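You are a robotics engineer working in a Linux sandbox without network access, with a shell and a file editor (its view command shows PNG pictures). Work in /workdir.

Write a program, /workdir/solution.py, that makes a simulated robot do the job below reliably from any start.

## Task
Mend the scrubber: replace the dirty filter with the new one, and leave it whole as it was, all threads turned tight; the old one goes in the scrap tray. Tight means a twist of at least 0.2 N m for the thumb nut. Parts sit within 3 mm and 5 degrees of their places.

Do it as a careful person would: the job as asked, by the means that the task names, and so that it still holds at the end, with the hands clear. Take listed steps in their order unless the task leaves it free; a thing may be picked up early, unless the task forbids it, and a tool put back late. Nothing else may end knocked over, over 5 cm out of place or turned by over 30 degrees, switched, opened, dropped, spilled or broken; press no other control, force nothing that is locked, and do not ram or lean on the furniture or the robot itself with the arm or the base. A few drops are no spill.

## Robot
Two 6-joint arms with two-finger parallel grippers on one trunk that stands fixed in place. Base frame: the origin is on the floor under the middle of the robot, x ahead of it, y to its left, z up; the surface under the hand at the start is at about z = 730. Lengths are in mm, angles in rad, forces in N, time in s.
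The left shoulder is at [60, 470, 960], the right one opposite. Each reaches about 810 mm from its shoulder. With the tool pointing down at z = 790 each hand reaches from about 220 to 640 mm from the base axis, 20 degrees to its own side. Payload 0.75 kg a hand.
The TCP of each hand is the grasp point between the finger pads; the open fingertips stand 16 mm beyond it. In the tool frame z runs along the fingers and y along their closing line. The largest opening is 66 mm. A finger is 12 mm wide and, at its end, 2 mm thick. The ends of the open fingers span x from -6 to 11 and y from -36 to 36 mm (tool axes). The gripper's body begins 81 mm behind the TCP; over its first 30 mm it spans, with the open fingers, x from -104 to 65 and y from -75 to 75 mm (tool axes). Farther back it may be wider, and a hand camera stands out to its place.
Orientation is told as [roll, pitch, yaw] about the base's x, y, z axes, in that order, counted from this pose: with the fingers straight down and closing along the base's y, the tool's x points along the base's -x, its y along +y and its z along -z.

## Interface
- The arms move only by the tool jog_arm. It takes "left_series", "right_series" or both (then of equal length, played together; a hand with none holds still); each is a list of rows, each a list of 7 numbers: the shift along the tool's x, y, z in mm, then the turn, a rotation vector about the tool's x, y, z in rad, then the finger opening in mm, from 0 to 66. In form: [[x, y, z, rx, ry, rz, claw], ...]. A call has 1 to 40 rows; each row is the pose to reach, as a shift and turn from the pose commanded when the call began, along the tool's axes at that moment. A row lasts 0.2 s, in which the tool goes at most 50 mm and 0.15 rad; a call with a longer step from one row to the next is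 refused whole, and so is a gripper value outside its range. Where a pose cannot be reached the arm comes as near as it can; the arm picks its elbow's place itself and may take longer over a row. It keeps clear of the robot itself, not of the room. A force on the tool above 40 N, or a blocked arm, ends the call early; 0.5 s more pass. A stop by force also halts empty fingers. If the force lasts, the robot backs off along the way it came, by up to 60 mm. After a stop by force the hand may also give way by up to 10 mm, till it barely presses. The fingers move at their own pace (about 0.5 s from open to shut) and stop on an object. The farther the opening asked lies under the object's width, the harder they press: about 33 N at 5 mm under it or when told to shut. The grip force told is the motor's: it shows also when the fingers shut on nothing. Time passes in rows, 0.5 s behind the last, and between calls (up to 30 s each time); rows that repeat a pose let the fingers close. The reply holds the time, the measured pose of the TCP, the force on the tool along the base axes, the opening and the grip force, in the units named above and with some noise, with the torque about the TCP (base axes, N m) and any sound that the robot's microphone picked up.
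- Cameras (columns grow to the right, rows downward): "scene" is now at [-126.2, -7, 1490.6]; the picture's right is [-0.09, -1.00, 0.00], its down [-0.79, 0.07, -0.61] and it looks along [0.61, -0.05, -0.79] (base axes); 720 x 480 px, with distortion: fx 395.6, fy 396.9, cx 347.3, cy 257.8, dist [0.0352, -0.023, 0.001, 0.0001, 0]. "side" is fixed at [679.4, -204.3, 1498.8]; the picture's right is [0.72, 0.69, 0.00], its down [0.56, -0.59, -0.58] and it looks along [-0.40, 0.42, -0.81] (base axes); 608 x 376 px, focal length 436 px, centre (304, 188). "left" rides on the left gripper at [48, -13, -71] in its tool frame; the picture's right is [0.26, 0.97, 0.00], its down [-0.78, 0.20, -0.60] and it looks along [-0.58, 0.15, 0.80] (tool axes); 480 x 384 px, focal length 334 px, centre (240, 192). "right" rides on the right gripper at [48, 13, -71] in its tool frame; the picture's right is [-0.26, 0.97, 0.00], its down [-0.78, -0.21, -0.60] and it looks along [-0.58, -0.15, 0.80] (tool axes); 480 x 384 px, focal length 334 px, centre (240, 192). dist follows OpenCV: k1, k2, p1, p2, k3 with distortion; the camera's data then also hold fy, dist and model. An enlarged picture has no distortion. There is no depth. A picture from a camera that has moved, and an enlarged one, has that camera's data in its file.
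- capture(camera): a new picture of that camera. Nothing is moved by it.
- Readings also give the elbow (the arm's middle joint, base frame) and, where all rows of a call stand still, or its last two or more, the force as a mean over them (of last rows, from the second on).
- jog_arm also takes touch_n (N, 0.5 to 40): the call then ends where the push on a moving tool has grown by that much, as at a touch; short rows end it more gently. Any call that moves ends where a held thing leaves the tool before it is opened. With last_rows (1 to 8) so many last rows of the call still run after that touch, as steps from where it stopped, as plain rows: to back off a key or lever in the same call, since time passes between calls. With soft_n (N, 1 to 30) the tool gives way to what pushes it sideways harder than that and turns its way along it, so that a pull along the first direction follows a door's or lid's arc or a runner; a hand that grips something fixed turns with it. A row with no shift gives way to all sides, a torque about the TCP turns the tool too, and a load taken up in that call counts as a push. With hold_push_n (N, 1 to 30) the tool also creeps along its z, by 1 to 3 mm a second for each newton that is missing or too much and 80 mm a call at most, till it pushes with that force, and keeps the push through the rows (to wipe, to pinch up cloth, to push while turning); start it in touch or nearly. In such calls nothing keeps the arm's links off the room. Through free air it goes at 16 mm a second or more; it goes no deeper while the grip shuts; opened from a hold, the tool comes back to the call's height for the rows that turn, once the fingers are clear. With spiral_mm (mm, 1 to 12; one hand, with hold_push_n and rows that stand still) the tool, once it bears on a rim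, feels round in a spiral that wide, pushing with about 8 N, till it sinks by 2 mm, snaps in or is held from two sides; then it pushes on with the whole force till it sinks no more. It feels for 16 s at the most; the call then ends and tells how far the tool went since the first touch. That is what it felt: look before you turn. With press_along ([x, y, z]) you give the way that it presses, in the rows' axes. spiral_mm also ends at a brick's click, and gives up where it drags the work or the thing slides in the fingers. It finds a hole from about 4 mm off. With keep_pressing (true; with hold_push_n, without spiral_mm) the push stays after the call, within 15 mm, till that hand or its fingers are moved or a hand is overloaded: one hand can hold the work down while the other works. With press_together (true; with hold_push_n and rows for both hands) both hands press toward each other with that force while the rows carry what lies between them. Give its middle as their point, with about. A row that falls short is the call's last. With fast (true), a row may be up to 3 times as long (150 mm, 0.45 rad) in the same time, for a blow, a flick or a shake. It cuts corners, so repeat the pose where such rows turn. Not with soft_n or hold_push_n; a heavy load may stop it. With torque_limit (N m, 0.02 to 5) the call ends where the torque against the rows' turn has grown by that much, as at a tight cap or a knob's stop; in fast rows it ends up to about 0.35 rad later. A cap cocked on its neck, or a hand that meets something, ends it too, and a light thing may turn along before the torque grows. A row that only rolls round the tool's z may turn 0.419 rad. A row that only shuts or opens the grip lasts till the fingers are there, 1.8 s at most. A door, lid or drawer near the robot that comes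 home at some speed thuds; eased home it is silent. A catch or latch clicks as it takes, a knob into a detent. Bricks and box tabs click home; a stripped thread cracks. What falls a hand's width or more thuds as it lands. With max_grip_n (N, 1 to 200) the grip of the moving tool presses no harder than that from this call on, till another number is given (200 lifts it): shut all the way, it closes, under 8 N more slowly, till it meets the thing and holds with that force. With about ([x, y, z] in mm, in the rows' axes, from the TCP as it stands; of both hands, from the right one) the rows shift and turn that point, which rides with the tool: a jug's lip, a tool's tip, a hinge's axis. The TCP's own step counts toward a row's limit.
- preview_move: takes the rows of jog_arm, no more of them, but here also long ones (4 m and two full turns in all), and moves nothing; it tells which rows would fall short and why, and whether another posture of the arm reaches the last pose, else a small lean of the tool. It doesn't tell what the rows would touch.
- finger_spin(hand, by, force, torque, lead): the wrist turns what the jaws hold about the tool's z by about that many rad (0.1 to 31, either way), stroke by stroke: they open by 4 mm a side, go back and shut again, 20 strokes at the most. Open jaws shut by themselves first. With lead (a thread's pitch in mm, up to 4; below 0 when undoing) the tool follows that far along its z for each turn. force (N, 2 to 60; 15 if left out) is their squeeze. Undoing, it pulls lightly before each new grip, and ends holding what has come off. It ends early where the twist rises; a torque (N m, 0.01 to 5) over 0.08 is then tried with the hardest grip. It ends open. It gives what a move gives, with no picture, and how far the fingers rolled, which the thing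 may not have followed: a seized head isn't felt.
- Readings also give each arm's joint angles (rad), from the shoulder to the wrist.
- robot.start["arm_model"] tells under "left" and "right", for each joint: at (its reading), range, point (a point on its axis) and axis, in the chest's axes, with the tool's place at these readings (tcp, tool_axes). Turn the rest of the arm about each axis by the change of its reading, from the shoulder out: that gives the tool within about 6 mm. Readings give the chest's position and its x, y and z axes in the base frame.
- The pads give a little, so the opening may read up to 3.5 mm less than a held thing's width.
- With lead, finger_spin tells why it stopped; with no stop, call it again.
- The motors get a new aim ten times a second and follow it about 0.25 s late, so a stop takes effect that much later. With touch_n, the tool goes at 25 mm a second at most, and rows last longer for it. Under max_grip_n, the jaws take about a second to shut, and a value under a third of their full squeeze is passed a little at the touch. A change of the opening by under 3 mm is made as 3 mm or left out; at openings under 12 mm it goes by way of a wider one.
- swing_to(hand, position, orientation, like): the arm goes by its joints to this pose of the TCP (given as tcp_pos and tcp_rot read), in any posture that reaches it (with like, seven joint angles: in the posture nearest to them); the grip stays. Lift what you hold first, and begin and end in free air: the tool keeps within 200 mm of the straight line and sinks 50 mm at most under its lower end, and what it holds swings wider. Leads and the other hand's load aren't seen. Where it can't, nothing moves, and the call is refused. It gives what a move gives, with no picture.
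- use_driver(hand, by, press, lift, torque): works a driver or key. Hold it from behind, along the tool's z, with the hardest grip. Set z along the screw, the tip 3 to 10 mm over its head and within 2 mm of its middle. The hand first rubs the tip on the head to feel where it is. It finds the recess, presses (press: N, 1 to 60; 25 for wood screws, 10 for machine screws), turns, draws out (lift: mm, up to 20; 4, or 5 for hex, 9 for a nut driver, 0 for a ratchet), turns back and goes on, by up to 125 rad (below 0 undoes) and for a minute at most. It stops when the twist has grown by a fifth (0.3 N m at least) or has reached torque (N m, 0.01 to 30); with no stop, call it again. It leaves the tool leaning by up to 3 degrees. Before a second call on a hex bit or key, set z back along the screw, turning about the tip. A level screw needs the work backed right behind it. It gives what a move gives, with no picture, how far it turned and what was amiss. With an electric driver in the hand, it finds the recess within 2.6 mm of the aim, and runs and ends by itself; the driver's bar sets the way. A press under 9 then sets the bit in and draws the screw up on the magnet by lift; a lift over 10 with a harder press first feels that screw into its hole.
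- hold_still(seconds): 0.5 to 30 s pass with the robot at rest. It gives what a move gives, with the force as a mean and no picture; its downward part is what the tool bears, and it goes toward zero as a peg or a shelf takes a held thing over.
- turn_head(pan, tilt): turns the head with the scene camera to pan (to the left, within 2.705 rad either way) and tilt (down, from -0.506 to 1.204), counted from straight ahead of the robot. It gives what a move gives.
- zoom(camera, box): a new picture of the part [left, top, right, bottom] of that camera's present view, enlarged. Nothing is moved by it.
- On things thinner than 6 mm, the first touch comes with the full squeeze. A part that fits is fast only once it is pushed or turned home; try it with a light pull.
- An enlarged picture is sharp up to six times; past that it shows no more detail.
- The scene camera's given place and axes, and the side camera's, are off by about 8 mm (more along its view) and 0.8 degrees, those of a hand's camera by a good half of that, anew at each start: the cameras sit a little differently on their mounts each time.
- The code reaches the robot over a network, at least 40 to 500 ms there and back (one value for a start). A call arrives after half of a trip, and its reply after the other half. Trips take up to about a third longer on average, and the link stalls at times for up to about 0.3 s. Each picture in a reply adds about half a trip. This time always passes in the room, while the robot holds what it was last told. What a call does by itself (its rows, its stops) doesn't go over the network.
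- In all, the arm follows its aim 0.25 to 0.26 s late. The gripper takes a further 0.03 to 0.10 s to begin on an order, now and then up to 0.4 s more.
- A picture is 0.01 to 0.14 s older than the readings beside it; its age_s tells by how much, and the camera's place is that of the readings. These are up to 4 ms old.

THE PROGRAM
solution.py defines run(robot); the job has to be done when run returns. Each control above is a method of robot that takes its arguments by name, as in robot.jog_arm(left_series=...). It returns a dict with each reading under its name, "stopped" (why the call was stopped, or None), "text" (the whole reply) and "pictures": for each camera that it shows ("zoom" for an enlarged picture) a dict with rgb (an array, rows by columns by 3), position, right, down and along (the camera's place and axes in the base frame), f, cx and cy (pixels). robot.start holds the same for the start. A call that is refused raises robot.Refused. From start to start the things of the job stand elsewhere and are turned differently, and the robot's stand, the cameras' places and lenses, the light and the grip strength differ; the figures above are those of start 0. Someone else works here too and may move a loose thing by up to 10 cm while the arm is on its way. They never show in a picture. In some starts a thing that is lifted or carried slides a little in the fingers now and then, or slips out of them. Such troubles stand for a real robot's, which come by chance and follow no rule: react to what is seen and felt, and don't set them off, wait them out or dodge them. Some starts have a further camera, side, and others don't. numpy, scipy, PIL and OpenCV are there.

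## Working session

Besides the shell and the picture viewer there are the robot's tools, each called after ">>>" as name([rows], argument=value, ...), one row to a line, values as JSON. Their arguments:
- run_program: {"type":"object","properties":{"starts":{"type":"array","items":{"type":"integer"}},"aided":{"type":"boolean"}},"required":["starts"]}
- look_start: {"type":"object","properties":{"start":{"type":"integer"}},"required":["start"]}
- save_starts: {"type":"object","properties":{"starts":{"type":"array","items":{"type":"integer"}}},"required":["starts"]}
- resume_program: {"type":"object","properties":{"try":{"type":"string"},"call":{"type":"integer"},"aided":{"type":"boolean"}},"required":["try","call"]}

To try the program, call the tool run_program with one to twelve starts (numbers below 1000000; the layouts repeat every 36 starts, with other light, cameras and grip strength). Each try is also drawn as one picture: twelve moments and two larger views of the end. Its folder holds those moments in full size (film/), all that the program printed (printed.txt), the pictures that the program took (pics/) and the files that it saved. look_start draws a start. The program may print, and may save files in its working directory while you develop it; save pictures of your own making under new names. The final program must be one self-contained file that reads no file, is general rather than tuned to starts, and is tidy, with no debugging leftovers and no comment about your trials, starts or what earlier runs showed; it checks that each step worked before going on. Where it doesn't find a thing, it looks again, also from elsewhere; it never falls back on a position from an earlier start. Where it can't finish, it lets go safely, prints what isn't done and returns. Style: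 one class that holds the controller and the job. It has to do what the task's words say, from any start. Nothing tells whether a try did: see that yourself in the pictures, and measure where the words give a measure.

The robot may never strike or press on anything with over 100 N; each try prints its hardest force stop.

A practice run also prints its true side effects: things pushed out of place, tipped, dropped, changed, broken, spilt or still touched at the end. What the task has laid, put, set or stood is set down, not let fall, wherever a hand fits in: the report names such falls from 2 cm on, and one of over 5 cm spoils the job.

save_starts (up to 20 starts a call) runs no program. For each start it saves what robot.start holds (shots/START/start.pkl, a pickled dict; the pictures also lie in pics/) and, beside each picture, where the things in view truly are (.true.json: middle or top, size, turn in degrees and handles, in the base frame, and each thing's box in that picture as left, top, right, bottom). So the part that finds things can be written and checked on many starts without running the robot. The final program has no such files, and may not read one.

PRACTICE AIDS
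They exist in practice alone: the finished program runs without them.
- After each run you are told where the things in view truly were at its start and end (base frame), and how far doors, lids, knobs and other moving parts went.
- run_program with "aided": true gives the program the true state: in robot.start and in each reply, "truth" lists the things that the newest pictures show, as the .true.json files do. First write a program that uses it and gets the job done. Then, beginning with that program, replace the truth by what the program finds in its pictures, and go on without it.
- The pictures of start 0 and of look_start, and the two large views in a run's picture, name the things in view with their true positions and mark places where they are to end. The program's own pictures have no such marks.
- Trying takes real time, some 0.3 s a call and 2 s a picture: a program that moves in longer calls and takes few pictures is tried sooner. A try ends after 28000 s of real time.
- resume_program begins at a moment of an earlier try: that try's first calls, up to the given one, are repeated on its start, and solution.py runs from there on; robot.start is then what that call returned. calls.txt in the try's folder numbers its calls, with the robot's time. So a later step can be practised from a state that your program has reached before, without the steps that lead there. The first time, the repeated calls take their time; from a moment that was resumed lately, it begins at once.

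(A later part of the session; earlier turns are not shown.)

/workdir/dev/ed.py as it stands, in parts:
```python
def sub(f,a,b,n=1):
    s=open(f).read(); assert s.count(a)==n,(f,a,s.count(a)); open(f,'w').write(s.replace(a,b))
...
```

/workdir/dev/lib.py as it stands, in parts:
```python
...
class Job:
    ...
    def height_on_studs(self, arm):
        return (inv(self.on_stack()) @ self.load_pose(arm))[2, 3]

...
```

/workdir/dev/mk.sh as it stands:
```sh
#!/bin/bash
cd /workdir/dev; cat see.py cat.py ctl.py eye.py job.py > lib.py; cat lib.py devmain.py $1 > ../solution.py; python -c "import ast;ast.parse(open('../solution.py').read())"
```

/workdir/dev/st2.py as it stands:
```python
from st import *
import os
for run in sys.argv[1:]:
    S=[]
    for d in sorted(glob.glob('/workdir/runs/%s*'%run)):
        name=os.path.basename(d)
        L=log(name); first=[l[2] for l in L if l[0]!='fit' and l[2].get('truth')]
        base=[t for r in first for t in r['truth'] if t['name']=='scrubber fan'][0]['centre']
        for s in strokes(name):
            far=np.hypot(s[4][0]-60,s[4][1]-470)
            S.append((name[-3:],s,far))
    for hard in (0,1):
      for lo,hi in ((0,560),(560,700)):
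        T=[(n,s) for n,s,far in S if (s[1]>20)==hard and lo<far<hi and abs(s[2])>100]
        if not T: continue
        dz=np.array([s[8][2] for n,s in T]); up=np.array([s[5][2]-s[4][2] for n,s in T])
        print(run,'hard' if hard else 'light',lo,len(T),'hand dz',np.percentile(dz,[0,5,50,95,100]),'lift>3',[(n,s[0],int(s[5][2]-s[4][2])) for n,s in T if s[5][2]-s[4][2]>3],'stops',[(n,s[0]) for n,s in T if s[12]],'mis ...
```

>>> run_program(starts=[3,4,5,7,9,12,16,19,6,8,10,14], aided=true)

```text
start 3: the program ran to its end; ended at 1015 s after 630 calls; force stops 0; side effects: none; picture: runs/031_start3/film.png
truly, at the start (base frame, mm): filter middle [490.0, -89.0, 748.0], turned 74.0 degrees; carbon cartridge middle [430.0, 35.0, 796.0], turned -90.0 degrees; scrubber fan middle [430.0, 35.0, 815.0], turned -90.0 degrees; thumb nut middle [430.0, 71.0, 829.0], turned -90.0 degrees; thumb nut middle [430.0, -1.0, 829.0], turned -90.0 degrees; dirty filter middle [430.0, 35.0, 776.0], turned -90.0 degrees; scrap top [450.0, 200.0, 743.0], turned -90.0 degrees; pump spray bottle middle [340.0, 317.0, 785.0], turned -90.0 degrees; scrap tray middle [450.0, 200.0, 751.0], turned -90.0 degrees; adhesive cap middle [272.0, 315.0, 742.0], turned -90.0 degrees; air scrubber base middle [430.0, 35.0, 785.0], turned -90.0 degrees; bed adhesive stick middle [340.0, 383.0, 773.0], turned -90.0 degrees; spray cap middle [272.0, 375.0, 743.0], turned -90.0 degrees; air scrubber project board middle [495.0, 35.0, 737.0], turned -90.0 degrees; cleaning caddy middle [375.0, -321.0, 747.0], turned -90.0 degrees; yellow cloth middle [479.0, 415.0, 756.0], its own corners [[490.0, 419.0, 735.0], [581.0, 361.0, 772.0], [542.0, 378.0, 764.0], [406.0, 457.0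, 731.0]], 22% lying open
truly, at the end (base frame, mm): filter middle [490.0, -89.0, 748.0], turned 74.0 degrees; carbon cartridge middle [430.0, 34.0, 796.0], turned -90.0 degrees; scrubber fan middle [430.0, 34.0, 815.0], turned -90.0 degrees; thumb nut middle [430.0, 70.0, 829.0], turned -90.0 degrees; thumb nut middle [342.0, 62.0, 745.0], turned -51.0 degrees; dirty filter middle [430.0, 34.0, 776.0], turned -90.0 degrees; scrap top [450.0, 200.0, 743.0], turned -90.0 degrees; air scrubber base middle [430.0, 34.0, 785.0], turned -90.0 degrees; air scrubber project board middle [495.0, 35.0, 737.0], turned -90.0 degrees; scrap tray middle [450.0, 200.0, 751.0], turned -90.0 degrees; pump spray bottle middle [340.0, 317.0, 785.0], turned -90.0 degrees; adhesive cap middle [272.0, 315.0, 742.0], turned -90.0 degrees; cleaning caddy middle [375.0, -321.0, 747.0], turned -90.0 degrees; bed adhesive stick middle [340.0, 383.0, 773.0], turned -90.0 degrees; spray cap middle [272.0, 375.0, 743.0], turned -90.0 degrees; switch lead plug middle [326.0, -547.0, 735.0], turned 180.0 degrees
541 Trying again: the right nut is no longer where it was.
554 Trying again: the right nut is no longer where it was.
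567 Trying again: the right nut is no longer where it was.
580 Trying again: the right nut is no longer where it was.
630 The scrubber has its new filter, both nuts are tight and the dirty filter lies in the scrap tray.
630 t 1014.7 cpu 46

start 4: the program ran to its end; ended at 743 s after 524 calls; force stops 0; side effects: none; picture: runs/031_start4/film.png
truly, at the start (base frame, mm): filter middle [334.0, -81.0, 748.0], turned -158.0 degrees; carbon cartridge middle [430.0, 35.0, 796.0], turned -90.0 degrees; scrubber fan middle [430.0, 35.0, 815.0], turned -90.0 degrees; thumb nut middle [430.0, 71.0, 829.0], turned -90.0 degrees; thumb nut middle [430.0, -1.0, 829.0], turned -90.0 degrees; dirty filter middle [430.0, 35.0, 776.0], turned -90.0 degrees; scrap top [450.0, 200.0, 743.0], turned -90.0 degrees; pump spray bottle middle [340.0, 317.0, 785.0], turned -90.0 degrees; scrap tray middle [450.0, 200.0, 751.0], turned -90.0 degrees; bed adhesive stick middle [340.0, 383.0, 773.0], turned -90.0 degrees; adhesive cap middle [272.0, 315.0, 742.0], turned -90.0 degrees; air scrubber base middle [430.0, 35.0, 785.0], turned -90.0 degrees; spray cap middle [272.0, 375.0, 743.0], turned -90.0 degrees; yellow cloth middle [479.0, 415.0, 756.0], its own corners [[490.0, 419.0, 735.0], [581.0, 361.0, 772.0], [542.0, 378.0, 764.0], [405.0, 457.0, 731.0]], 22% lying open; air scrubber project board middle [495.0, 35.0, 737.0], turned -90.0 degrees; cleaning caddy middle [375.0, -321.0, 747.0], turned -90.0 degrees
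truly, at the end (base frame, mm): filter middle [334.0, -81.0, 748.0], turned -158.0 degrees; carbon cartridge middle [430.0, 35.0, 796.0], turned -90.0 degrees; scrubber fan middle [430.0, 35.0, 815.0], turned -90.0 degrees; thumb nut middle [430.0, 71.0, 829.0], turned -90.0 degrees; thumb nut middle [342.0, 63.0, 745.0], turned -10.0 degrees; dirty filter middle [430.0, 35.0, 776.0], turned -90.0 degrees; scrap top [450.0, 200.0, 743.0], turned -90.0 degrees; air scrubber base middle [430.0, 35.0, 785.0], turned -90.0 degrees; air scrubber project board middle [495.0, 35.0, 737.0], turned -90.0 degrees; scrap tray middle [450.0, 200.0, 751.0], turned -90.0 degrees; pump spray bottle middle [340.0, 317.0, 785.0], turned -90.0 degrees; adhesive cap middle [272.0, 315.0, 742.0], turned -90.0 degrees; cleaning caddy middle [375.0, -321.0, 747.0], turned -90.0 degrees; fan lead plug middle [238.0, -539.0, 735.0], turned -180.0 degrees; bed adhesive stick middle [340.0, 383.0, 773.0], turned -90.0 degrees; spray cap middle [272.0, 375.0, 743.0], turned -90.0 degrees
470 Trying again: the right nut is no longer where it was.
524 The scrubber has its new filter, both nuts are tight and the dirty filter lies in the scrap tray.
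524 t 742.5 cpu 36

start 5: the program ran to its end; ended at 85 s after 45 calls; force stops 0; side effects: af base is still touched; af worn is still touched; picture: runs/031_start5/film.png
truly, at the start (base frame, mm): filter middle [348.0, -98.0, 748.0], turned 135.0 degrees; carbon cartridge middle [430.0, 35.0, 796.0], turned -90.0 degrees; scrubber fan middle [430.0, 35.0, 815.0], turned -90.0 degrees; thumb nut middle [430.0, 71.0, 829.0], turned -90.0 degrees; thumb nut middle [430.0, -1.0, 829.0], turned -90.0 degrees; dirty filter middle [430.0, 35.0, 776.0], turned -90.0 degrees; scrap top [450.0, 200.0, 743.0], turned -90.0 degrees; pump spray bottle middle [340.0, 317.0, 785.0], turned -90.0 degrees; scrap tray middle [450.0, 200.0, 751.0], turned -90.0 degrees; air scrubber base middle [430.0, 35.0, 785.0], turned -90.0 degrees; bed adhesive stick middle [340.0, 383.0, 773.0], turned -90.0 degrees; adhesive cap middle [272.0, 315.0, 742.0], turned -90.0 degrees; spray cap middle [272.0, 375.0, 743.0], turned -90.0 degrees; cleaning caddy middle [375.0, -321.0, 747.0], turned -90.0 degrees; air scrubber project board middle [495.0, 35.0, 737.0], turned -90.0 degrees; round dusting brush middle [552.0, -265.0, 773.0], turned -90.0 degrees
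truly, at the end (base frame, mm): filter middle [348.0, -98.0, 748.0], turned 135.0 degrees; carbon cartridge middle [431.0, 35.0, 804.0], turned -88.0 degrees; scrubber fan middle [429.0, 37.0, 823.0], turned -88.0 degrees; thumb nut middle [427.0, 74.0, 834.0], turned -88.0 degrees; thumb nut middle [429.0, 2.0, 840.0], turned -88.0 degrees; dirty filter middle [434.0, 34.0, 784.0], turned -88.0 degrees; scrap top [450.0, 200.0, 743.0], turned -90.0 degrees; air scrubber base middle [433.0, 34.0, 793.0], turned -88.0 degrees; air scrubber project board middle [495.0, 35.0, 737.0], turned -90.0 degrees; scrap tray middle [450.0, 200.0, 751.0], turned -90.0 degrees; scrubber leaflet middle [674.0, 35.0, 872.0], turned -90.0 degrees; pump spray bottle middle [340.0, 317.0, 785.0], turned -90.0 degrees; cleaning caddy middle [375.0, -321.0, 747.0], turned -90.0 degrees; adhesive cap middle [272.0, 315.0, 742.0], turned -90.0 degrees; fan lead plug middle [238.0, -539.0, 735.0], turned 180.0 degrees; switch lead plug middle [326.0, -547.0, 735.0], turned 180.0 degrees
45 Traceback (most recent call last):
  File "solution.py", line 1633, in run
    try: j.run()
         ~~~~~^^
  File "solution.py", line 1534, in run
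    self.attempt(step)
    ~~~~~~~~~~~~^^^^^^
  File "solution.py", line 1516, in attempt
    return step()
  File "solution.py", line 1620, in wrapped_step
    return step()
  File "solution.py", line 1658, in again
    def again(): self.say('AGAIN',self.sight_again())
                                  ~~~~~~~~~~~~~~~~^^
  File "solution.py", line 803, in sight_again
    self.reseat(pose)
    ~~~~~~~~~~~^^^^^^
  File "solution.py", line 1186, in reseat
    self.dab(arm, tipped(4, 0), 4, 0.008)
    ~~~~~~~~^^^^^^^^^^^^^^^^^^^^^^^^^^^^^
  File "solution.py", line 1608, in dab
    super().dab(arm, goal, *a); self.say('dab', misfit(goal, self.tool(arm)) * D, self.read(arm, 'wrist_force'), 'h %.1f' % self.height_on_studs(arm))
                                                                                                                            ~~~~~~~~~~~~~~~~~~~~^^^^^
  File "solution.py", line 1214, in height_on_studs
    return (inv(self.on_stack()) @ self.load_pose(arm))[2, 3]
                                   ~~~~~~~~~~~~~~^^^^^
  File "solution.py", line 1097, in load_pose
    return self.tool(arm) @ arm.held
           ~~~~~~~~~~~~~~~^~~~~~~~~~
ValueError: matmul: Input operand 1 does not have enough dimensions (has 0, gufunc core with signature (n?,k),(k,m?)->(n?,m?) requires 1)

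45 t 84.5 cpu 7

start 7: the program ran to its end; ended at 790 s after 590 calls; force stops 0; side effects: none; picture: runs/031_start7/film.png
truly, at the start (base frame, mm): filter middle [530.0, -10.0, 748.0], turned 97.0 degrees; carbon cartridge middle [430.0, 35.0, 796.0], turned -90.0 degrees; scrubber fan middle [430.0, 35.0, 815.0], turned -90.0 degrees; thumb nut middle [430.0, 71.0, 829.0], turned -90.0 degrees; thumb nut middle [430.0, -1.0, 829.0], turned -90.0 degrees; dirty filter middle [430.0, 35.0, 776.0], turned -90.0 degrees; scrap top [450.0, 200.0, 743.0], turned -90.0 degrees; pump spray bottle middle [340.0, 317.0, 785.0], turned -90.0 degrees; scrap tray middle [450.0, 200.0, 751.0], turned -90.0 degrees; bed adhesive stick middle [340.0, 383.0, 773.0], turned -90.0 degrees; adhesive cap middle [272.0, 315.0, 742.0], turned -90.0 degrees; air scrubber base middle [430.0, 35.0, 785.0], turned -90.0 degrees; spray cap middle [272.0, 375.0, 743.0], turned -90.0 degrees; cleaning caddy middle [375.0, -321.0, 747.0], turned -90.0 degrees; yellow cloth middle [479.0, 415.0, 756.0], its own corners [[490.0, 419.0, 735.0], [581.0, 361.0, 772.0], [542.0, 378.0, 764.0], [406.0, 457.0, 731.0]], 22% lying open; air scrubber project board middle [495.0, 35.0, 737.0], turned -90.0 degrees
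truly, at the end (base frame, mm): filter middle [528.0, -8.0, 748.0], turned 97.0 degrees; carbon cartridge middle [429.0, 37.0, 796.0], turned -90.0 degrees; scrubber fan middle [429.0, 37.0, 815.0], turned -90.0 degrees; thumb nut middle [429.0, 73.0, 829.0], turned -90.0 degrees; thumb nut middle [338.0, 70.0, 745.0], turned -70.0 degrees; dirty filter middle [429.0, 37.0, 776.0], turned -90.0 degrees; scrap top [449.0, 202.0, 743.0], turned -90.0 degrees; air scrubber base middle [429.0, 37.0, 785.0], turned -90.0 degrees; air scrubber project board middle [494.0, 37.0, 737.0], turned -90.0 degrees; scrap tray middle [449.0, 202.0, 751.0], turned -90.0 degrees; pump spray bottle middle [340.0, 317.0, 785.0], turned -90.0 degrees; adhesive cap middle [272.0, 315.0, 742.0], turned -90.0 degrees; cleaning caddy middle [375.0, -321.0, 747.0], turned -90.0 degrees; bed adhesive stick middle [340.0, 383.0, 773.0], turned -90.0 degrees; spray cap middle [272.0, 375.0, 743.0], turned -90.0 degrees; switch lead plug middle [326.0, -547.0, 735.0], turned 180.0 degrees
560 Trying again: the right nut is no longer where it was.
590 The scrubber has its new filter, both nuts are tight and the dirty filter lies in the scrap tray.
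590 t 789.9 cpu 32

start 9: the program ran to its end; ended at 945 s after 498 calls; force stops 0; side effects: none; picture: runs/031_start9/film.png
truly, at the start (base frame, mm): filter middle [429.0, -98.0, 748.0], turned -95.0 degrees; carbon cartridge middle [480.0, 85.0, 796.0], turned -90.0 degrees; scrubber fan middle [480.0, 85.0, 815.0], turned -90.0 degrees; thumb nut middle [480.0, 121.0, 829.0], turned -90.0 degrees; thumb nut middle [480.0, 49.0, 829.0], turned -90.0 degrees; dirty filter middle [480.0, 85.0, 776.0], turned -90.0 degrees; scrap top [500.0, 250.0, 743.0], turned -90.0 degrees; air scrubber base middle [480.0, 85.0, 785.0], turned -90.0 degrees; pump spray bottle middle [390.0, 367.0, 785.0], turned -90.0 degrees; cleaning caddy middle [425.0, -271.0, 747.0], turned -90.0 degrees; adhesive cap middle [322.0, 365.0, 742.0], turned -90.0 degrees; air scrubber project board middle [545.0, 85.0, 737.0], turned -90.0 degrees; round dusting brush middle [602.0, -215.0, 773.0], turned -90.0 degrees; scrap tray middle [500.0, 250.0, 751.0], turned -90.0 degrees; bed adhesive stick middle [390.0, 433.0, 773.0], turned -90.0 degrees; spray cap middle [322.0, 425.0, 743.0], turned -90.0 degrees
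truly, at the end (base frame, mm): filter middle [427.0, -96.0, 748.0], turned -96.0 degrees; carbon cartridge middle [478.0, 86.0, 796.0], turned -90.0 degrees; scrubber fan middle [478.0, 86.0, 815.0], turned -90.0 degrees; thumb nut middle [478.0, 122.0, 829.0], turned -90.0 degrees; thumb nut middle [336.0, 114.0, 752.0], turned -45.0 degrees; dirty filter middle [478.0, 86.0, 776.0], turned -90.0 degrees; scrap top [499.0, 252.0, 743.0], turned -90.0 degrees; pump spray bottle middle [390.0, 367.0, 785.0], turned -90.0 degrees; adhesive cap middle [322.0, 365.0, 742.0], turned -90.0 degrees; bed adhesive stick middle [390.0, 433.0, 773.0], turned -90.0 degrees; spray cap middle [322.0, 425.0, 743.0], turned -90.0 degrees; fan lead plug middle [288.0, -489.0, 735.0], turned 180.0 degrees; motor lead plug middle [332.0, -513.0, 735.0], turned 180.0 degrees; switch lead plug middle [376.0, -497.0, 735.0], turned 180.0 degrees; cleaning caddy middle [425.0, -271.0, 747.0], turned -90.0 degrees; scrap tray middle [499.0, 252.0, 751.0], turned -90.0 degrees
418 Trying again: the fingers did not come round the right nut.
424 Trying again: the right nut is no longer where it was.
498 Stopped because the right nut was not found. Not done: back.
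498 t 944.4 cpu 50

start 12: the program ran to its end; ended at 1102 s after 590 calls; force stops 0; side effects: none; picture: runs/031_start12/film.png
truly, at the start (base frame, mm): filter middle [327.0, -21.0, 748.0], turned -80.0 degrees; carbon cartridge middle [430.0, 35.0, 796.0], turned -90.0 degrees; scrubber fan middle [430.0, 35.0, 815.0], turned -90.0 degrees; thumb nut middle [430.0, 71.0, 829.0], turned -90.0 degrees; thumb nut middle [430.0, -1.0, 829.0], turned -90.0 degrees; dirty filter middle [430.0, 35.0, 776.0], turned -90.0 degrees; scrap top [450.0, 200.0, 743.0], turned -90.0 degrees; air scrubber base middle [430.0, 35.0, 785.0], turned -90.0 degrees; pump spray bottle middle [340.0, 317.0, 785.0], turned -90.0 degrees; bed adhesive stick middle [340.0, 383.0, 773.0], turned -90.0 degrees; air scrubber project board middle [495.0, 35.0, 737.0], turned -90.0 degrees; scrap tray middle [450.0, 200.0, 751.0], turned -90.0 degrees; cleaning caddy middle [375.0, -321.0, 747.0], turned -90.0 degrees; adhesive cap middle [272.0, 315.0, 742.0], turned -90.0 degrees; round dusting brush middle [552.0, -265.0, 773.0], turned -90.0 degrees; spray cap middle [272.0, 375.0, 743.0], turned -90.0 degrees
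truly, at the end (base frame, mm): filter middle [327.0, -21.0, 748.0], turned -80.0 degrees; carbon cartridge middle [430.0, 34.0, 796.0], turned -90.0 degrees; scrubber fan middle [430.0, 34.0, 815.0], turned -90.0 degrees; thumb nut middle [430.0, 70.0, 829.0], turned -90.0 degrees; thumb nut middle [356.0, 80.0, 752.0], turned -175.0 degrees; dirty filter middle [430.0, 34.0, 776.0], turned -90.0 degrees; scrap top [450.0, 200.0, 743.0], turned -90.0 degrees; air scrubber base middle [430.0, 34.0, 785.0], turned -90.0 degrees; scrap tray middle [450.0, 200.0, 751.0], turned -90.0 degrees; air scrubber project board middle [495.0, 35.0, 737.0], turned -90.0 degrees; pump spray bottle middle [340.0, 317.0, 785.0], turned -90.0 degrees; adhesive cap middle [272.0, 315.0, 742.0], turned -90.0 degrees; bed adhesive stick middle [340.0, 383.0, 773.0], turned -90.0 degrees; cleaning caddy middle [375.0, -321.0, 747.0], turned -90.0 degrees; spray cap middle [272.0, 375.0, 743.0], turned -90.0 degrees; fan lead plug middle [238.0, -539.0, 735.0], turned 180.0 degrees
408 Trying again: the fingers did not come round the right nut.
518 Trying again: the right nut is no longer where it was.
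590 Traceback (most recent call last):
  File "solution.py", line 1633, in run
    try: j.run()
         ~~~~~^^
  File "solution.py", line 1534, in run
    self.attempt(step)
    ~~~~~~~~~~~~^^^^^^
  File "solution.py", line 1516, in attempt
    return step()
  File "solution.py", line 1620, in wrapped_step
    return step()
  File "solution.py", line 1669, in <lambda>
    def aside(t): return lambda: self.set_aside(self.take(t))
                                                ~~~~~~~~~^^^
  File "solution.py", line 1447, in take
    self.search(thing)
    ~~~~~~~~~~~^^^^^^^
  File "solution.py", line 988, in search
    if self.confirm(self.nearest_arm(spot.pose), thing, 110):
       ~~~~~~~~~~~~^^^^^^^^^^^^^^^^^^^^^^^^^^^^^^^^^^^^^^^^^
  File "solution.py", line 973, in confirm
    self.view(arm, thing.pose, height, swing)
    ~~~~~~~~~^^^^^^^^^^^^^^^^^^^^^^^^^^^^^^^^
  File "solution.py", line 721, in view
    self.travel(arm, hanging(yaw, (max(x, TRUNK + 50), y, self.state[26] + height)))
    ~~~~~~~~~~~^^^^^^^^^^^^^^^^^^^^^^^^^^^^^^^^^^^^^^^^^^^^^^^^^^^^^^^^^^^^^^^^^^^^^
  File "solution.py", line 615, in travel
    return self.move(arm, *up, *over, goal)
           ~~~~~~~~~^^^^^^^^^^^^^^^^^^^^^^^
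  File "solution.py", line 1600, in move
    r = super().move(arm, *goals, **k)
  File "solution.py", line 572, in move
    return self.drive(arm, path[1:-1], **options)
           ~~~~~~~~~~^^^^^^^^^^^^^^^^^^^^^^^^^^^^
  File "solution.py", line 553, in drive
    if not self.play_rows(arm, aims + aims[-1:], **options):
           ~~~~~~~~~~~~~~^^^^^^^^^^^^^^^^^^^^^^^^^^^^^^^^^^
  File "solution.py", line 1610, in play_rows
    r = super().play_rows(arm, aims, **k)
  File "solution.py", line 532, in play_rows
    stopped = self.call('jog_arm', **{arm.hand + '_series': rows}, **options)['stopped']
              ~~~~~~~~~^^^^^^^^^^^^^^^^^^^^^^^^^^^^^^^^^^^^^^^^^^^^^^^^^^^^^^
  File "solution.py", line 1568, in call
    if self.reply['time'] > CAP: raise SystemError('cap')
                                 ^^^^^^^^^^^^^^^^^^^^^^^^
SystemError: cap

590 t 1102.0 cpu 67

start 16: the program ran to its end; ended at 109 s after 56 calls; force stops 0; side effects: af base is still touched; af worn is still touched; picture: runs/031_start16/film.png
truly, at the start (base frame, mm): filter middle [417.0, -63.0, 748.0], turned 132.0 degrees; carbon cartridge middle [480.0, 85.0, 796.0], turned -90.0 degrees; scrubber fan middle [480.0, 85.0, 815.0], turned -90.0 degrees; thumb nut middle [480.0, 121.0, 829.0], turned -90.0 degrees; thumb nut middle [480.0, 49.0, 829.0], turned -90.0 degrees; dirty filter middle [480.0, 85.0, 776.0], turned -90.0 degrees; scrap top [500.0, 250.0, 743.0], turned -90.0 degrees; cleaning caddy middle [425.0, -271.0, 747.0], turned -90.0 degrees; air scrubber base middle [480.0, 85.0, 785.0], turned -90.0 degrees; pump spray bottle middle [390.0, 367.0, 785.0], turned -90.0 degrees; adhesive cap middle [322.0, 365.0, 742.0], turned -90.0 degrees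; round dusting brush middle [602.0, -215.0, 773.0], turned -90.0 degrees; scrap tray middle [500.0, 250.0, 751.0], turned -90.0 degrees; air scrubber project board middle [545.0, 85.0, 737.0], turned -90.0 degrees; bed adhesive stick middle [390.0, 433.0, 773.0], turned -90.0 degrees; spray cap middle [322.0, 425.0, 743.0], turned -90.0 degrees
truly, at the end (base frame, mm): filter middle [417.0, -63.0, 748.0], turned 131.0 degrees; carbon cartridge middle [481.0, 84.0, 804.0], turned -89.0 degrees; scrubber fan middle [479.0, 86.0, 823.0], turned -89.0 degrees; thumb nut middle [476.0, 123.0, 834.0], turned -89.0 degrees; thumb nut middle [478.0, 51.0, 840.0], turned -89.0 degrees; dirty filter middle [483.0, 83.0, 784.0], turned -89.0 degrees; scrap top [500.0, 250.0, 743.0], turned -90.0 degrees; air scrubber base middle [482.0, 84.0, 793.0], turned -89.0 degrees; air scrubber project board middle [545.0, 85.0, 737.0], turned -90.0 degrees; scrap tray middle [500.0, 250.0, 751.0], turned -90.0 degrees; scrubber leaflet middle [724.0, 85.0, 872.0], turned -90.0 degrees; pump spray bottle middle [390.0, 367.0, 785.0], turned -90.0 degrees; fan lead plug middle [288.0, -489.0, 735.0], turned 180.0 degrees; adhesive cap middle [322.0, 365.0, 742.0], turned -90.0 degrees; motor lead plug middle [332.0, -513.0, 735.0], turned 180.0 degrees; cleaning caddy middle [425.0, -271.0, 747.0], turned -90.0 degrees
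56 Traceback (most recent call last):
  File "solution.py", line 1633, in run
    try: j.run()
         ~~~~~^^
  File "solution.py", line 1534, in run
    self.attempt(step)
    ~~~~~~~~~~~~^^^^^^
  File "solution.py", line 1516, in attempt
    return step()
  File "solution.py", line 1620, in wrapped_step
    return step()
  File "solution.py", line 1658, in again
    def again(): self.say('AGAIN',self.sight_again())
                                  ~~~~~~~~~~~~~~~~^^
  File "solution.py", line 803, in sight_again
    self.reseat(pose)
    ~~~~~~~~~~~^^^^^^
  File "solution.py", line 1186, in reseat
    self.dab(arm, tipped(4, 0), 4, 0.008)
    ~~~~~~~~^^^^^^^^^^^^^^^^^^^^^^^^^^^^^
  File "solution.py", line 1608, in dab
    super().dab(arm, goal, *a); self.say('dab', misfit(goal, self.tool(arm)) * D, self.read(arm, 'wrist_force'), 'h %.1f' % self.height_on_studs(arm))
                                                                                                                            ~~~~~~~~~~~~~~~~~~~~^^^^^
  File "solution.py", line 1214, in height_on_studs
    return (inv(self.on_stack()) @ self.load_pose(arm))[2, 3]
                                   ~~~~~~~~~~~~~~^^^^^
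  File "solution.py", line 1097, in load_pose
    return self.tool(arm) @ arm.held
           ~~~~~~~~~~~~~~~^~~~~~~~~~
ValueError: matmul: Input operand 1 does not have enough dimensions (has 0, gufunc core with signature (n?,k),(k,m?)->(n?,m?) requires 1)

56 t 108.7 cpu 7

start 19: the program ran to its end; ended at 97 s after 52 calls; force stops 0; side effects: af base is still touched; af worn is still touched; af base does not stay where it was left; af worn does not stay where it was left; picture: runs/031_start19/film.png
truly, at the start (base frame, mm): filter middle [482.0, -151.0, 748.0], turned 82.0 degrees; carbon cartridge middle [430.0, 35.0, 796.0], turned -90.0 degrees; scrubber fan middle [430.0, 35.0, 815.0], turned -90.0 degrees; thumb nut middle [430.0, 71.0, 829.0], turned -90.0 degrees; thumb nut middle [430.0, -1.0, 829.0], turned -90.0 degrees; dirty filter middle [430.0, 35.0, 776.0], turned -90.0 degrees; scrap top [450.0, 200.0, 743.0], turned -90.0 degrees; scrap tray middle [450.0, 200.0, 751.0], turned -90.0 degrees; pump spray bottle middle [340.0, 317.0, 785.0], turned -90.0 degrees; air scrubber base middle [430.0, 35.0, 785.0], turned -90.0 degrees; adhesive cap middle [272.0, 315.0, 742.0], turned -90.0 degrees; bed adhesive stick middle [340.0, 383.0, 773.0], turned -90.0 degrees; air scrubber project board middle [495.0, 35.0, 737.0], turned -90.0 degrees; spray cap middle [272.0, 375.0, 743.0], turned -90.0 degrees; yellow cloth middle [479.0, 415.0, 756.0], its own corners [[490.0, 419.0, 735.0], [581.0, 361.0, 772.0], [542.0, 378.0, 764.0], [405.0, 457.0, 731.0]], 22% lying open; rag tray middle [510.0, 387.0, 747.0], turned -90.0 degrees
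truly, at the end (base frame, mm): filter middle [482.0, -151.0, 748.0], turned 82.0 degrees; carbon cartridge middle [429.0, 35.0, 808.0], turned -89.0 degrees; scrubber fan middle [428.0, 36.0, 827.0], turned -89.0 degrees; thumb nut middle [426.0, 73.0, 839.0], turned -89.0 degrees; thumb nut middle [427.0, 1.0, 844.0], turned -89.0 degrees; dirty filter middle [431.0, 34.0, 788.0], turned -89.0 degrees; scrap top [450.0, 200.0, 743.0], turned -90.0 degrees; air scrubber base middle [430.0, 34.0, 797.0], turned -89.0 degrees; air scrubber project board middle [495.0, 35.0, 737.0], turned -90.0 degrees; scrap tray middle [450.0, 200.0, 751.0], turned -90.0 degrees; scrubber leaflet middle [674.0, 35.0, 872.0], turned -90.0 degrees; pump spray bottle middle [340.0, 317.0, 785.0], turned -90.0 degrees; cleaning caddy middle [375.0, -321.0, 747.0], turned -90.0 degrees; adhesive cap middle [272.0, 315.0, 742.0], turned -90.0 degrees; fan lead plug middle [238.0, -539.0, 735.0], turned -180.0 degrees; switch lead plug middle [326.0, -547.0, 735.0], turned -180.0 degrees
52 Traceback (most recent call last):
  File "solution.py", line 1633, in run
    try: j.run()
         ~~~~~^^
  File "solution.py", line 1534, in run
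    self.attempt(step)
    ~~~~~~~~~~~~^^^^^^
  File "solution.py", line 1516, in attempt
    return step()
  File "solution.py", line 1620, in wrapped_step
    return step()
  File "solution.py", line 1658, in again
    def again(): self.say('AGAIN',self.sight_again())
                                  ~~~~~~~~~~~~~~~~^^
  File "solution.py", line 803, in sight_again
    self.reseat(pose)
    ~~~~~~~~~~~^^^^^^
  File "solution.py", line 1186, in reseat
    self.dab(arm, tipped(4, 0), 4, 0.008)
    ~~~~~~~~^^^^^^^^^^^^^^^^^^^^^^^^^^^^^
  File "solution.py", line 1608, in dab
    super().dab(arm, goal, *a); self.say('dab', misfit(goal, self.tool(arm)) * D, self.read(arm, 'wrist_force'), 'h %.1f' % self.height_on_studs(arm))
                                                                                                                            ~~~~~~~~~~~~~~~~~~~~^^^^^
  File "solution.py", line 1214, in height_on_studs
    return (inv(self.on_stack()) @ self.load_pose(arm))[2, 3]
                                   ~~~~~~~~~~~~~~^^^^^
  File "solution.py", line 1097, in load_pose
    return self.tool(arm) @ arm.held
           ~~~~~~~~~~~~~~~^~~~~~~~~~
ValueError: matmul: Input operand 1 does not have enough dimensions (has 0, gufunc core with signature (n?,k),(k,m?)->(n?,m?) requires 1)

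52 t 96.8 cpu 7

start 6: the program ran to its end; ended at 664 s after 414 calls; force stops 0; side effects: none; picture: runs/031_start6/film.png
truly, at the start (base frame, mm): filter middle [337.0, -69.0, 748.0], turned 106.0 degrees; carbon cartridge middle [430.0, 35.0, 796.0], turned -90.0 degrees; scrubber fan middle [430.0, 35.0, 815.0], turned -90.0 degrees; thumb nut middle [430.0, 71.0, 829.0], turned -90.0 degrees; thumb nut middle [430.0, -1.0, 829.0], turned -90.0 degrees; dirty filter middle [430.0, 35.0, 776.0], turned -90.0 degrees; scrap top [450.0, 200.0, 743.0], turned -90.0 degrees; air scrubber base middle [430.0, 35.0, 785.0], turned -90.0 degrees; pump spray bottle middle [340.0, 317.0, 785.0], turned -90.0 degrees; air scrubber project board middle [495.0, 35.0, 737.0], turned -90.0 degrees; scrap tray middle [450.0, 200.0, 751.0], turned -90.0 degrees; adhesive cap middle [272.0, 315.0, 742.0], turned -90.0 degrees; bed adhesive stick middle [340.0, 383.0, 773.0], turned -90.0 degrees; round dusting brush middle [552.0, -265.0, 773.0], turned -90.0 degrees; cleaning caddy middle [375.0, -321.0, 747.0], turned -90.0 degrees; spray cap middle [272.0, 375.0, 743.0], turned -90.0 degrees
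truly, at the end (base frame, mm): filter middle [337.0, -69.0, 748.0], turned 106.0 degrees; carbon cartridge middle [429.0, 35.0, 796.0], turned -90.0 degrees; scrubber fan middle [297.0, 185.0, 747.0], turned -91.0 degrees; thumb nut middle [293.0, 65.0, 745.0], turned -6.0 degrees; thumb nut middle [336.0, 68.0, 745.0], turned -7.0 degrees; dirty filter middle [429.0, 35.0, 776.0], turned -90.0 degrees; scrap top [450.0, 200.0, 743.0], turned -90.0 degrees; scrap tray middle [450.0, 200.0, 751.0], turned -90.0 degrees; air scrubber base middle [430.0, 35.0, 785.0], turned -90.0 degrees; adhesive cap middle [272.0, 315.0, 742.0], turned -90.0 degrees; pump spray bottle middle [340.0, 317.0, 785.0], turned -90.0 degrees; air scrubber project board middle [495.0, 35.0, 737.0], turned -90.0 degrees; spray cap middle [272.0, 375.0, 743.0], turned -90.0 degrees; bed adhesive stick middle [340.0, 383.0, 773.0], turned -90.0 degrees; cleaning caddy middle [375.0, -321.0, 747.0], turned -90.0 degrees; yellow cloth middle [479.0, 415.0, 756.0], its own corners [[490.0, 419.0, 735.0], [581.0, 361.0, 772.0], [542.0, 378.0, 764.0], [406.0, 457.0, 731.0]], 22% lying open
414 The scrubber has its new filter, both nuts are tight and the dirty filter lies in the scrap tray.
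414 t 663.3 cpu 34

start 8: the program ran to its end; ended at 650 s after 413 calls; force stops 0; side effects: none; picture: runs/031_start8/film.png
truly, at the start (base frame, mm): filter middle [471.0, -112.0, 748.0], turned 108.0 degrees; carbon cartridge middle [380.0, 35.0, 796.0], turned -90.0 degrees; scrubber fan middle [380.0, 35.0, 815.0], turned -90.0 degrees; thumb nut middle [380.0, 71.0, 829.0], turned -90.0 degrees; thumb nut middle [380.0, -1.0, 829.0], turned -90.0 degrees; dirty filter middle [380.0, 35.0, 776.0], turned -90.0 degrees; scrap top [400.0, 200.0, 743.0], turned -90.0 degrees; air scrubber base middle [380.0, 35.0, 785.0], turned -90.0 degrees; round dusting brush middle [502.0, -265.0, 773.0], turned -90.0 degrees; air scrubber project board middle [445.0, 35.0, 737.0], turned -90.0 degrees; cleaning caddy middle [325.0, -321.0, 747.0], turned -90.0 degrees; pump spray bottle middle [290.0, 317.0, 785.0], turned -90.0 degrees; scrap tray middle [400.0, 200.0, 751.0], turned -90.0 degrees; scrubber leaflet middle [624.0, 35.0, 872.0], turned -90.0 degrees; adhesive cap middle [222.0, 315.0, 742.0], turned -90.0 degrees; bed adhesive stick middle [290.0, 383.0, 773.0], turned -90.0 degrees
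truly, at the end (base frame, mm): filter middle [471.0, -112.0, 748.0], turned 108.0 degrees; carbon cartridge middle [380.0, 35.0, 796.0], turned -90.0 degrees; scrubber fan middle [265.0, 210.0, 747.0], turned -90.0 degrees; thumb nut middle [258.0, 63.0, 745.0], turned -5.0 degrees; thumb nut middle [296.0, 80.0, 745.0], turned -1.0 degrees; dirty filter middle [380.0, 35.0, 776.0], turned -90.0 degrees; scrap top [400.0, 200.0, 743.0], turned -90.0 degrees; scrap tray middle [400.0, 200.0, 751.0], turned -90.0 degrees; pump spray bottle middle [290.0, 317.0, 785.0], turned -90.0 degrees; adhesive cap middle [222.0, 315.0, 742.0], turned -90.0 degrees; air scrubber base middle [380.0, 35.0, 785.0], turned -90.0 degrees; spray cap middle [222.0, 375.0, 743.0], turned -90.0 degrees; bed adhesive stick middle [290.0, 383.0, 773.0], turned -90.0 degrees; air scrubber project board middle [445.0, 35.0, 737.0], turned -90.0 degrees; cleaning caddy middle [325.0, -321.0, 747.0], turned -90.0 degrees; yellow cloth middle [429.0, 415.0, 756.0], its own corners [[440.0, 419.0, 735.0], [531.0, 361.0, 772.0], [492.0, 378.0, 764.0], [356.0, 457.0, 731.0]], 22% lying open
413 The scrubber has its new filter, both nuts are tight and the dirty filter lies in the scrap tray.
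413 t 649.6 cpu 35

start 10: the program ran to its end; ended at 661 s after 431 calls; force stops 0; side effects: none; picture: runs/031_start10/film.png
truly, at the start (base frame, mm): filter middle [491.0, -92.0, 748.0], turned -132.0 degrees; carbon cartridge middle [430.0, 35.0, 796.0], turned -90.0 degrees; scrubber fan middle [430.0, 35.0, 815.0], turned -90.0 degrees; thumb nut middle [430.0, 71.0, 829.0], turned -90.0 degrees; thumb nut middle [430.0, -1.0, 829.0], turned -90.0 degrees; dirty filter middle [430.0, 35.0, 776.0], turned -90.0 degrees; scrap top [450.0, 200.0, 743.0], turned -90.0 degrees; air scrubber base middle [430.0, 35.0, 785.0], turned -90.0 degrees; pump spray bottle middle [340.0, 317.0, 785.0], turned -90.0 degrees; air scrubber project board middle [495.0, 35.0, 737.0], turned -90.0 degrees; scrap tray middle [450.0, 200.0, 751.0], turned -90.0 degrees; adhesive cap middle [272.0, 315.0, 742.0], turned -90.0 degrees; round dusting brush middle [552.0, -265.0, 773.0], turned -90.0 degrees; cleaning caddy middle [375.0, -321.0, 747.0], turned -90.0 degrees; bed adhesive stick middle [340.0, 383.0, 773.0], turned -90.0 degrees; spray cap middle [272.0, 375.0, 743.0], turned -90.0 degrees
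truly, at the end (base frame, mm): filter middle [491.0, -92.0, 748.0], turned -132.0 degrees; carbon cartridge middle [429.0, 35.0, 796.0], turned -90.0 degrees; scrubber fan middle [294.0, 181.0, 747.0], turned -90.0 degrees; thumb nut middle [297.0, 65.0, 745.0], turned -11.0 degrees; thumb nut middle [338.0, 68.0, 745.0], turned -7.0 degrees; dirty filter middle [429.0, 35.0, 776.0], turned -90.0 degrees; scrap top [450.0, 200.0, 743.0], turned -90.0 degrees; scrap tray middle [450.0, 200.0, 751.0], turned -90.0 degrees; air scrubber base middle [430.0, 35.0, 785.0], turned -90.0 degrees; adhesive cap middle [272.0, 315.0, 742.0], turned -90.0 degrees; pump spray bottle middle [340.0, 317.0, 785.0], turned -90.0 degrees; air scrubber project board middle [495.0, 35.0, 737.0], turned -90.0 degrees; spray cap middle [272.0, 375.0, 743.0], turned -90.0 degrees; bed adhesive stick middle [340.0, 383.0, 773.0], turned -90.0 degrees; cleaning caddy middle [375.0, -321.0, 747.0], turned -90.0 degrees; fan lead plug middle [238.0, -539.0, 735.0], turned -180.0 degrees
431 The scrubber has its new filter, both nuts are tight and the dirty filter lies in the scrap tray.
431 t 660.9 cpu 35

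start 14: the program ran to its end; ended at 714 s after 502 calls; force stops 0; side effects: none; picture: runs/031_start14/film.png
truly, at the start (base frame, mm): filter middle [392.0, -82.0, 748.0], turned 4.0 degrees; carbon cartridge middle [430.0, 35.0, 796.0], turned -90.0 degrees; scrubber fan middle [430.0, 35.0, 815.0], turned -90.0 degrees; thumb nut middle [430.0, 71.0, 829.0], turned -90.0 degrees; thumb nut middle [430.0, -1.0, 829.0], turned -90.0 degrees; dirty filter middle [430.0, 35.0, 776.0], turned -90.0 degrees; scrap top [450.0, 200.0, 743.0], turned -90.0 degrees; air scrubber base middle [430.0, 35.0, 785.0], turned -90.0 degrees; cleaning caddy middle [375.0, -321.0, 747.0], turned -90.0 degrees; round dusting brush middle [552.0, -265.0, 773.0], turned -90.0 degrees; pump spray bottle middle [340.0, 317.0, 785.0], turned -90.0 degrees; air scrubber project board middle [495.0, 35.0, 737.0], turned -90.0 degrees; adhesive cap middle [272.0, 315.0, 742.0], turned -90.0 degrees; scrap tray middle [450.0, 200.0, 751.0], turned -90.0 degrees; bed adhesive stick middle [340.0, 383.0, 773.0], turned -90.0 degrees; spray cap middle [272.0, 375.0, 743.0], turned -90.0 degrees
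truly, at the end (base frame, mm): filter middle [392.0, -82.0, 748.0], turned 4.0 degrees; carbon cartridge middle [429.0, 35.0, 796.0], turned -90.0 degrees; scrubber fan middle [319.0, 215.0, 747.0], turned 179.0 degrees; thumb nut middle [297.0, 65.0, 745.0], turned -10.0 degrees; thumb nut middle [338.0, 69.0, 745.0], turned -8.0 degrees; dirty filter middle [429.0, 35.0, 776.0], turned -90.0 degrees; scrap top [450.0, 200.0, 743.0], turned -90.0 degrees; pump spray bottle middle [340.0, 317.0, 785.0], turned -90.0 degrees; adhesive cap middle [272.0, 315.0, 742.0], turned -90.0 degrees; scrap tray middle [450.0, 200.0, 751.0], turned -90.0 degrees; bed adhesive stick middle [340.0, 383.0, 773.0], turned -90.0 degrees; spray cap middle [272.0, 375.0, 743.0], turned -90.0 degrees; air scrubber base middle [430.0, 35.0, 785.0], turned -90.0 degrees; yellow cloth middle [479.0, 415.0, 756.0], its own corners [[490.0, 419.0, 735.0], [581.0, 361.0, 772.0], [542.0, 378.0, 764.0], [406.0, 457.0, 731.0]], 22% lying open; air scrubber project board middle [495.0, 35.0, 737.0], turned -90.0 degrees; rag tray middle [510.0, 387.0, 747.0], turned -90.0 degrees
476 Trying again: the fan is not where it was set down.
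502 The scrubber has its new filter, both nuts are tight and the dirty filter lies in the scrap tray.
502 t 713.9 cpu 41
```

```bash
cd /workdir/dev; python - <<'E'
from ed import *
sub('devmain.py',"'h %.1f' % self.height_on_studs(arm))","'h %.1f' % self.height_on_studs(arm) if arm.load else '')")
E
python st2.py 031; for s in 3 4 7 9 12; do echo "== $s"; grep -n "UNSEATED\|AGAIN\|TRUE base\| dab\|move press" ../runs/031_start$s/trace.txt | awk -F: '$1<75' | sed 's/  */ /g; s/; fan.*//' | cut -c1-110 | head -24; done
```

```text
031 hard 0 28 hand dz [-0.2  0.2  0.4  0.8  0.9] lift>3 [] stops [] miss>20 0
031 hard 560 111 hand dz [-2.7 -2.2 -0.4  0.6  1. ] lift>3 [] stops [] miss>20 0
== 3
1:0 t0 TRUE base 430,35,785,-90,0; tray 450,200,751,-90,0
15:25 t60 TRUE base 430,36,787,-89,2
17:27 t62 TRUE base 430,35,785,-90,0
19:28 t67 UNSEATED
22:30 t69 AGAIN True
27:38 t87 TRUE base 430,36,787,-89,2
29:40 t90 TRUE base 430,35,785,-90,0
31:41 t94 UNSEATED
34:43 t96 AGAIN True
== 4
1:0 t0 TRUE base 430,35,785,-90,0; tray 450,200,751,-90,0
17:29 t61 UNSEATED
20:31 t63 AGAIN True
25:40 t80 TRUE base 429,36,787,-90,1; nut 429,73,830,-90,1 429,1,831,-90,1
27:42 t82 TRUE base 430,35,785,-90,0; nut 430,71,829,-90,0 430,-1,829,-90,0
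29:43 t86 UNSEATED
32:45 t88 AGAIN True
== 7
1:0 t0 TRUE base 430,35,785,-90,0; tray 450,200,751,-90,0
15:24 t56 TRUE base 428,38,789,-91,3
17:26 t58 TRUE base 429,37,785,-90,0
19:27 t62 UNSEATED
22:29 t64 AGAIN True
27:36 t80 TRUE base 429,37,788,-90,1
29:38 t82 TRUE base 429,36,785,-90,0
31:39 t86 UNSEATED
34:41 t88 AGAIN True
== 9
1:0 t0 TRUE base 480,85,785,-90,0; tray 500,250,751,-90,0
15:25 t67 TRUE base 478,88,787,-90,1; tray 499,252,751,-90,0
17:27 t69 TRUE base 478,87,785,-90,0; nut 478,123,829,-90,0 478,51,829,-90,0
19:28 t74 UNSEATED
22:30 t76 AGAIN True
27:35 t92 TRUE base 477,88,789,-91,2
29:37 t94 TRUE base 478,87,785,-90,0
31:38 t99 UNSEATED
34:40 t102 AGAIN True
== 12
1:0 t0 TRUE base 430,35,785,-90,0; tray 450,200,751,-90,0
17:27 t68 UNSEATED
20:29 t71 AGAIN True
25:34 t86 TRUE base 429,35,787,-91,1
27:36 t88 TRUE base 430,35,785,-90,0
29:37 t92 UNSEATED
32:39 t95 AGAIN True
```

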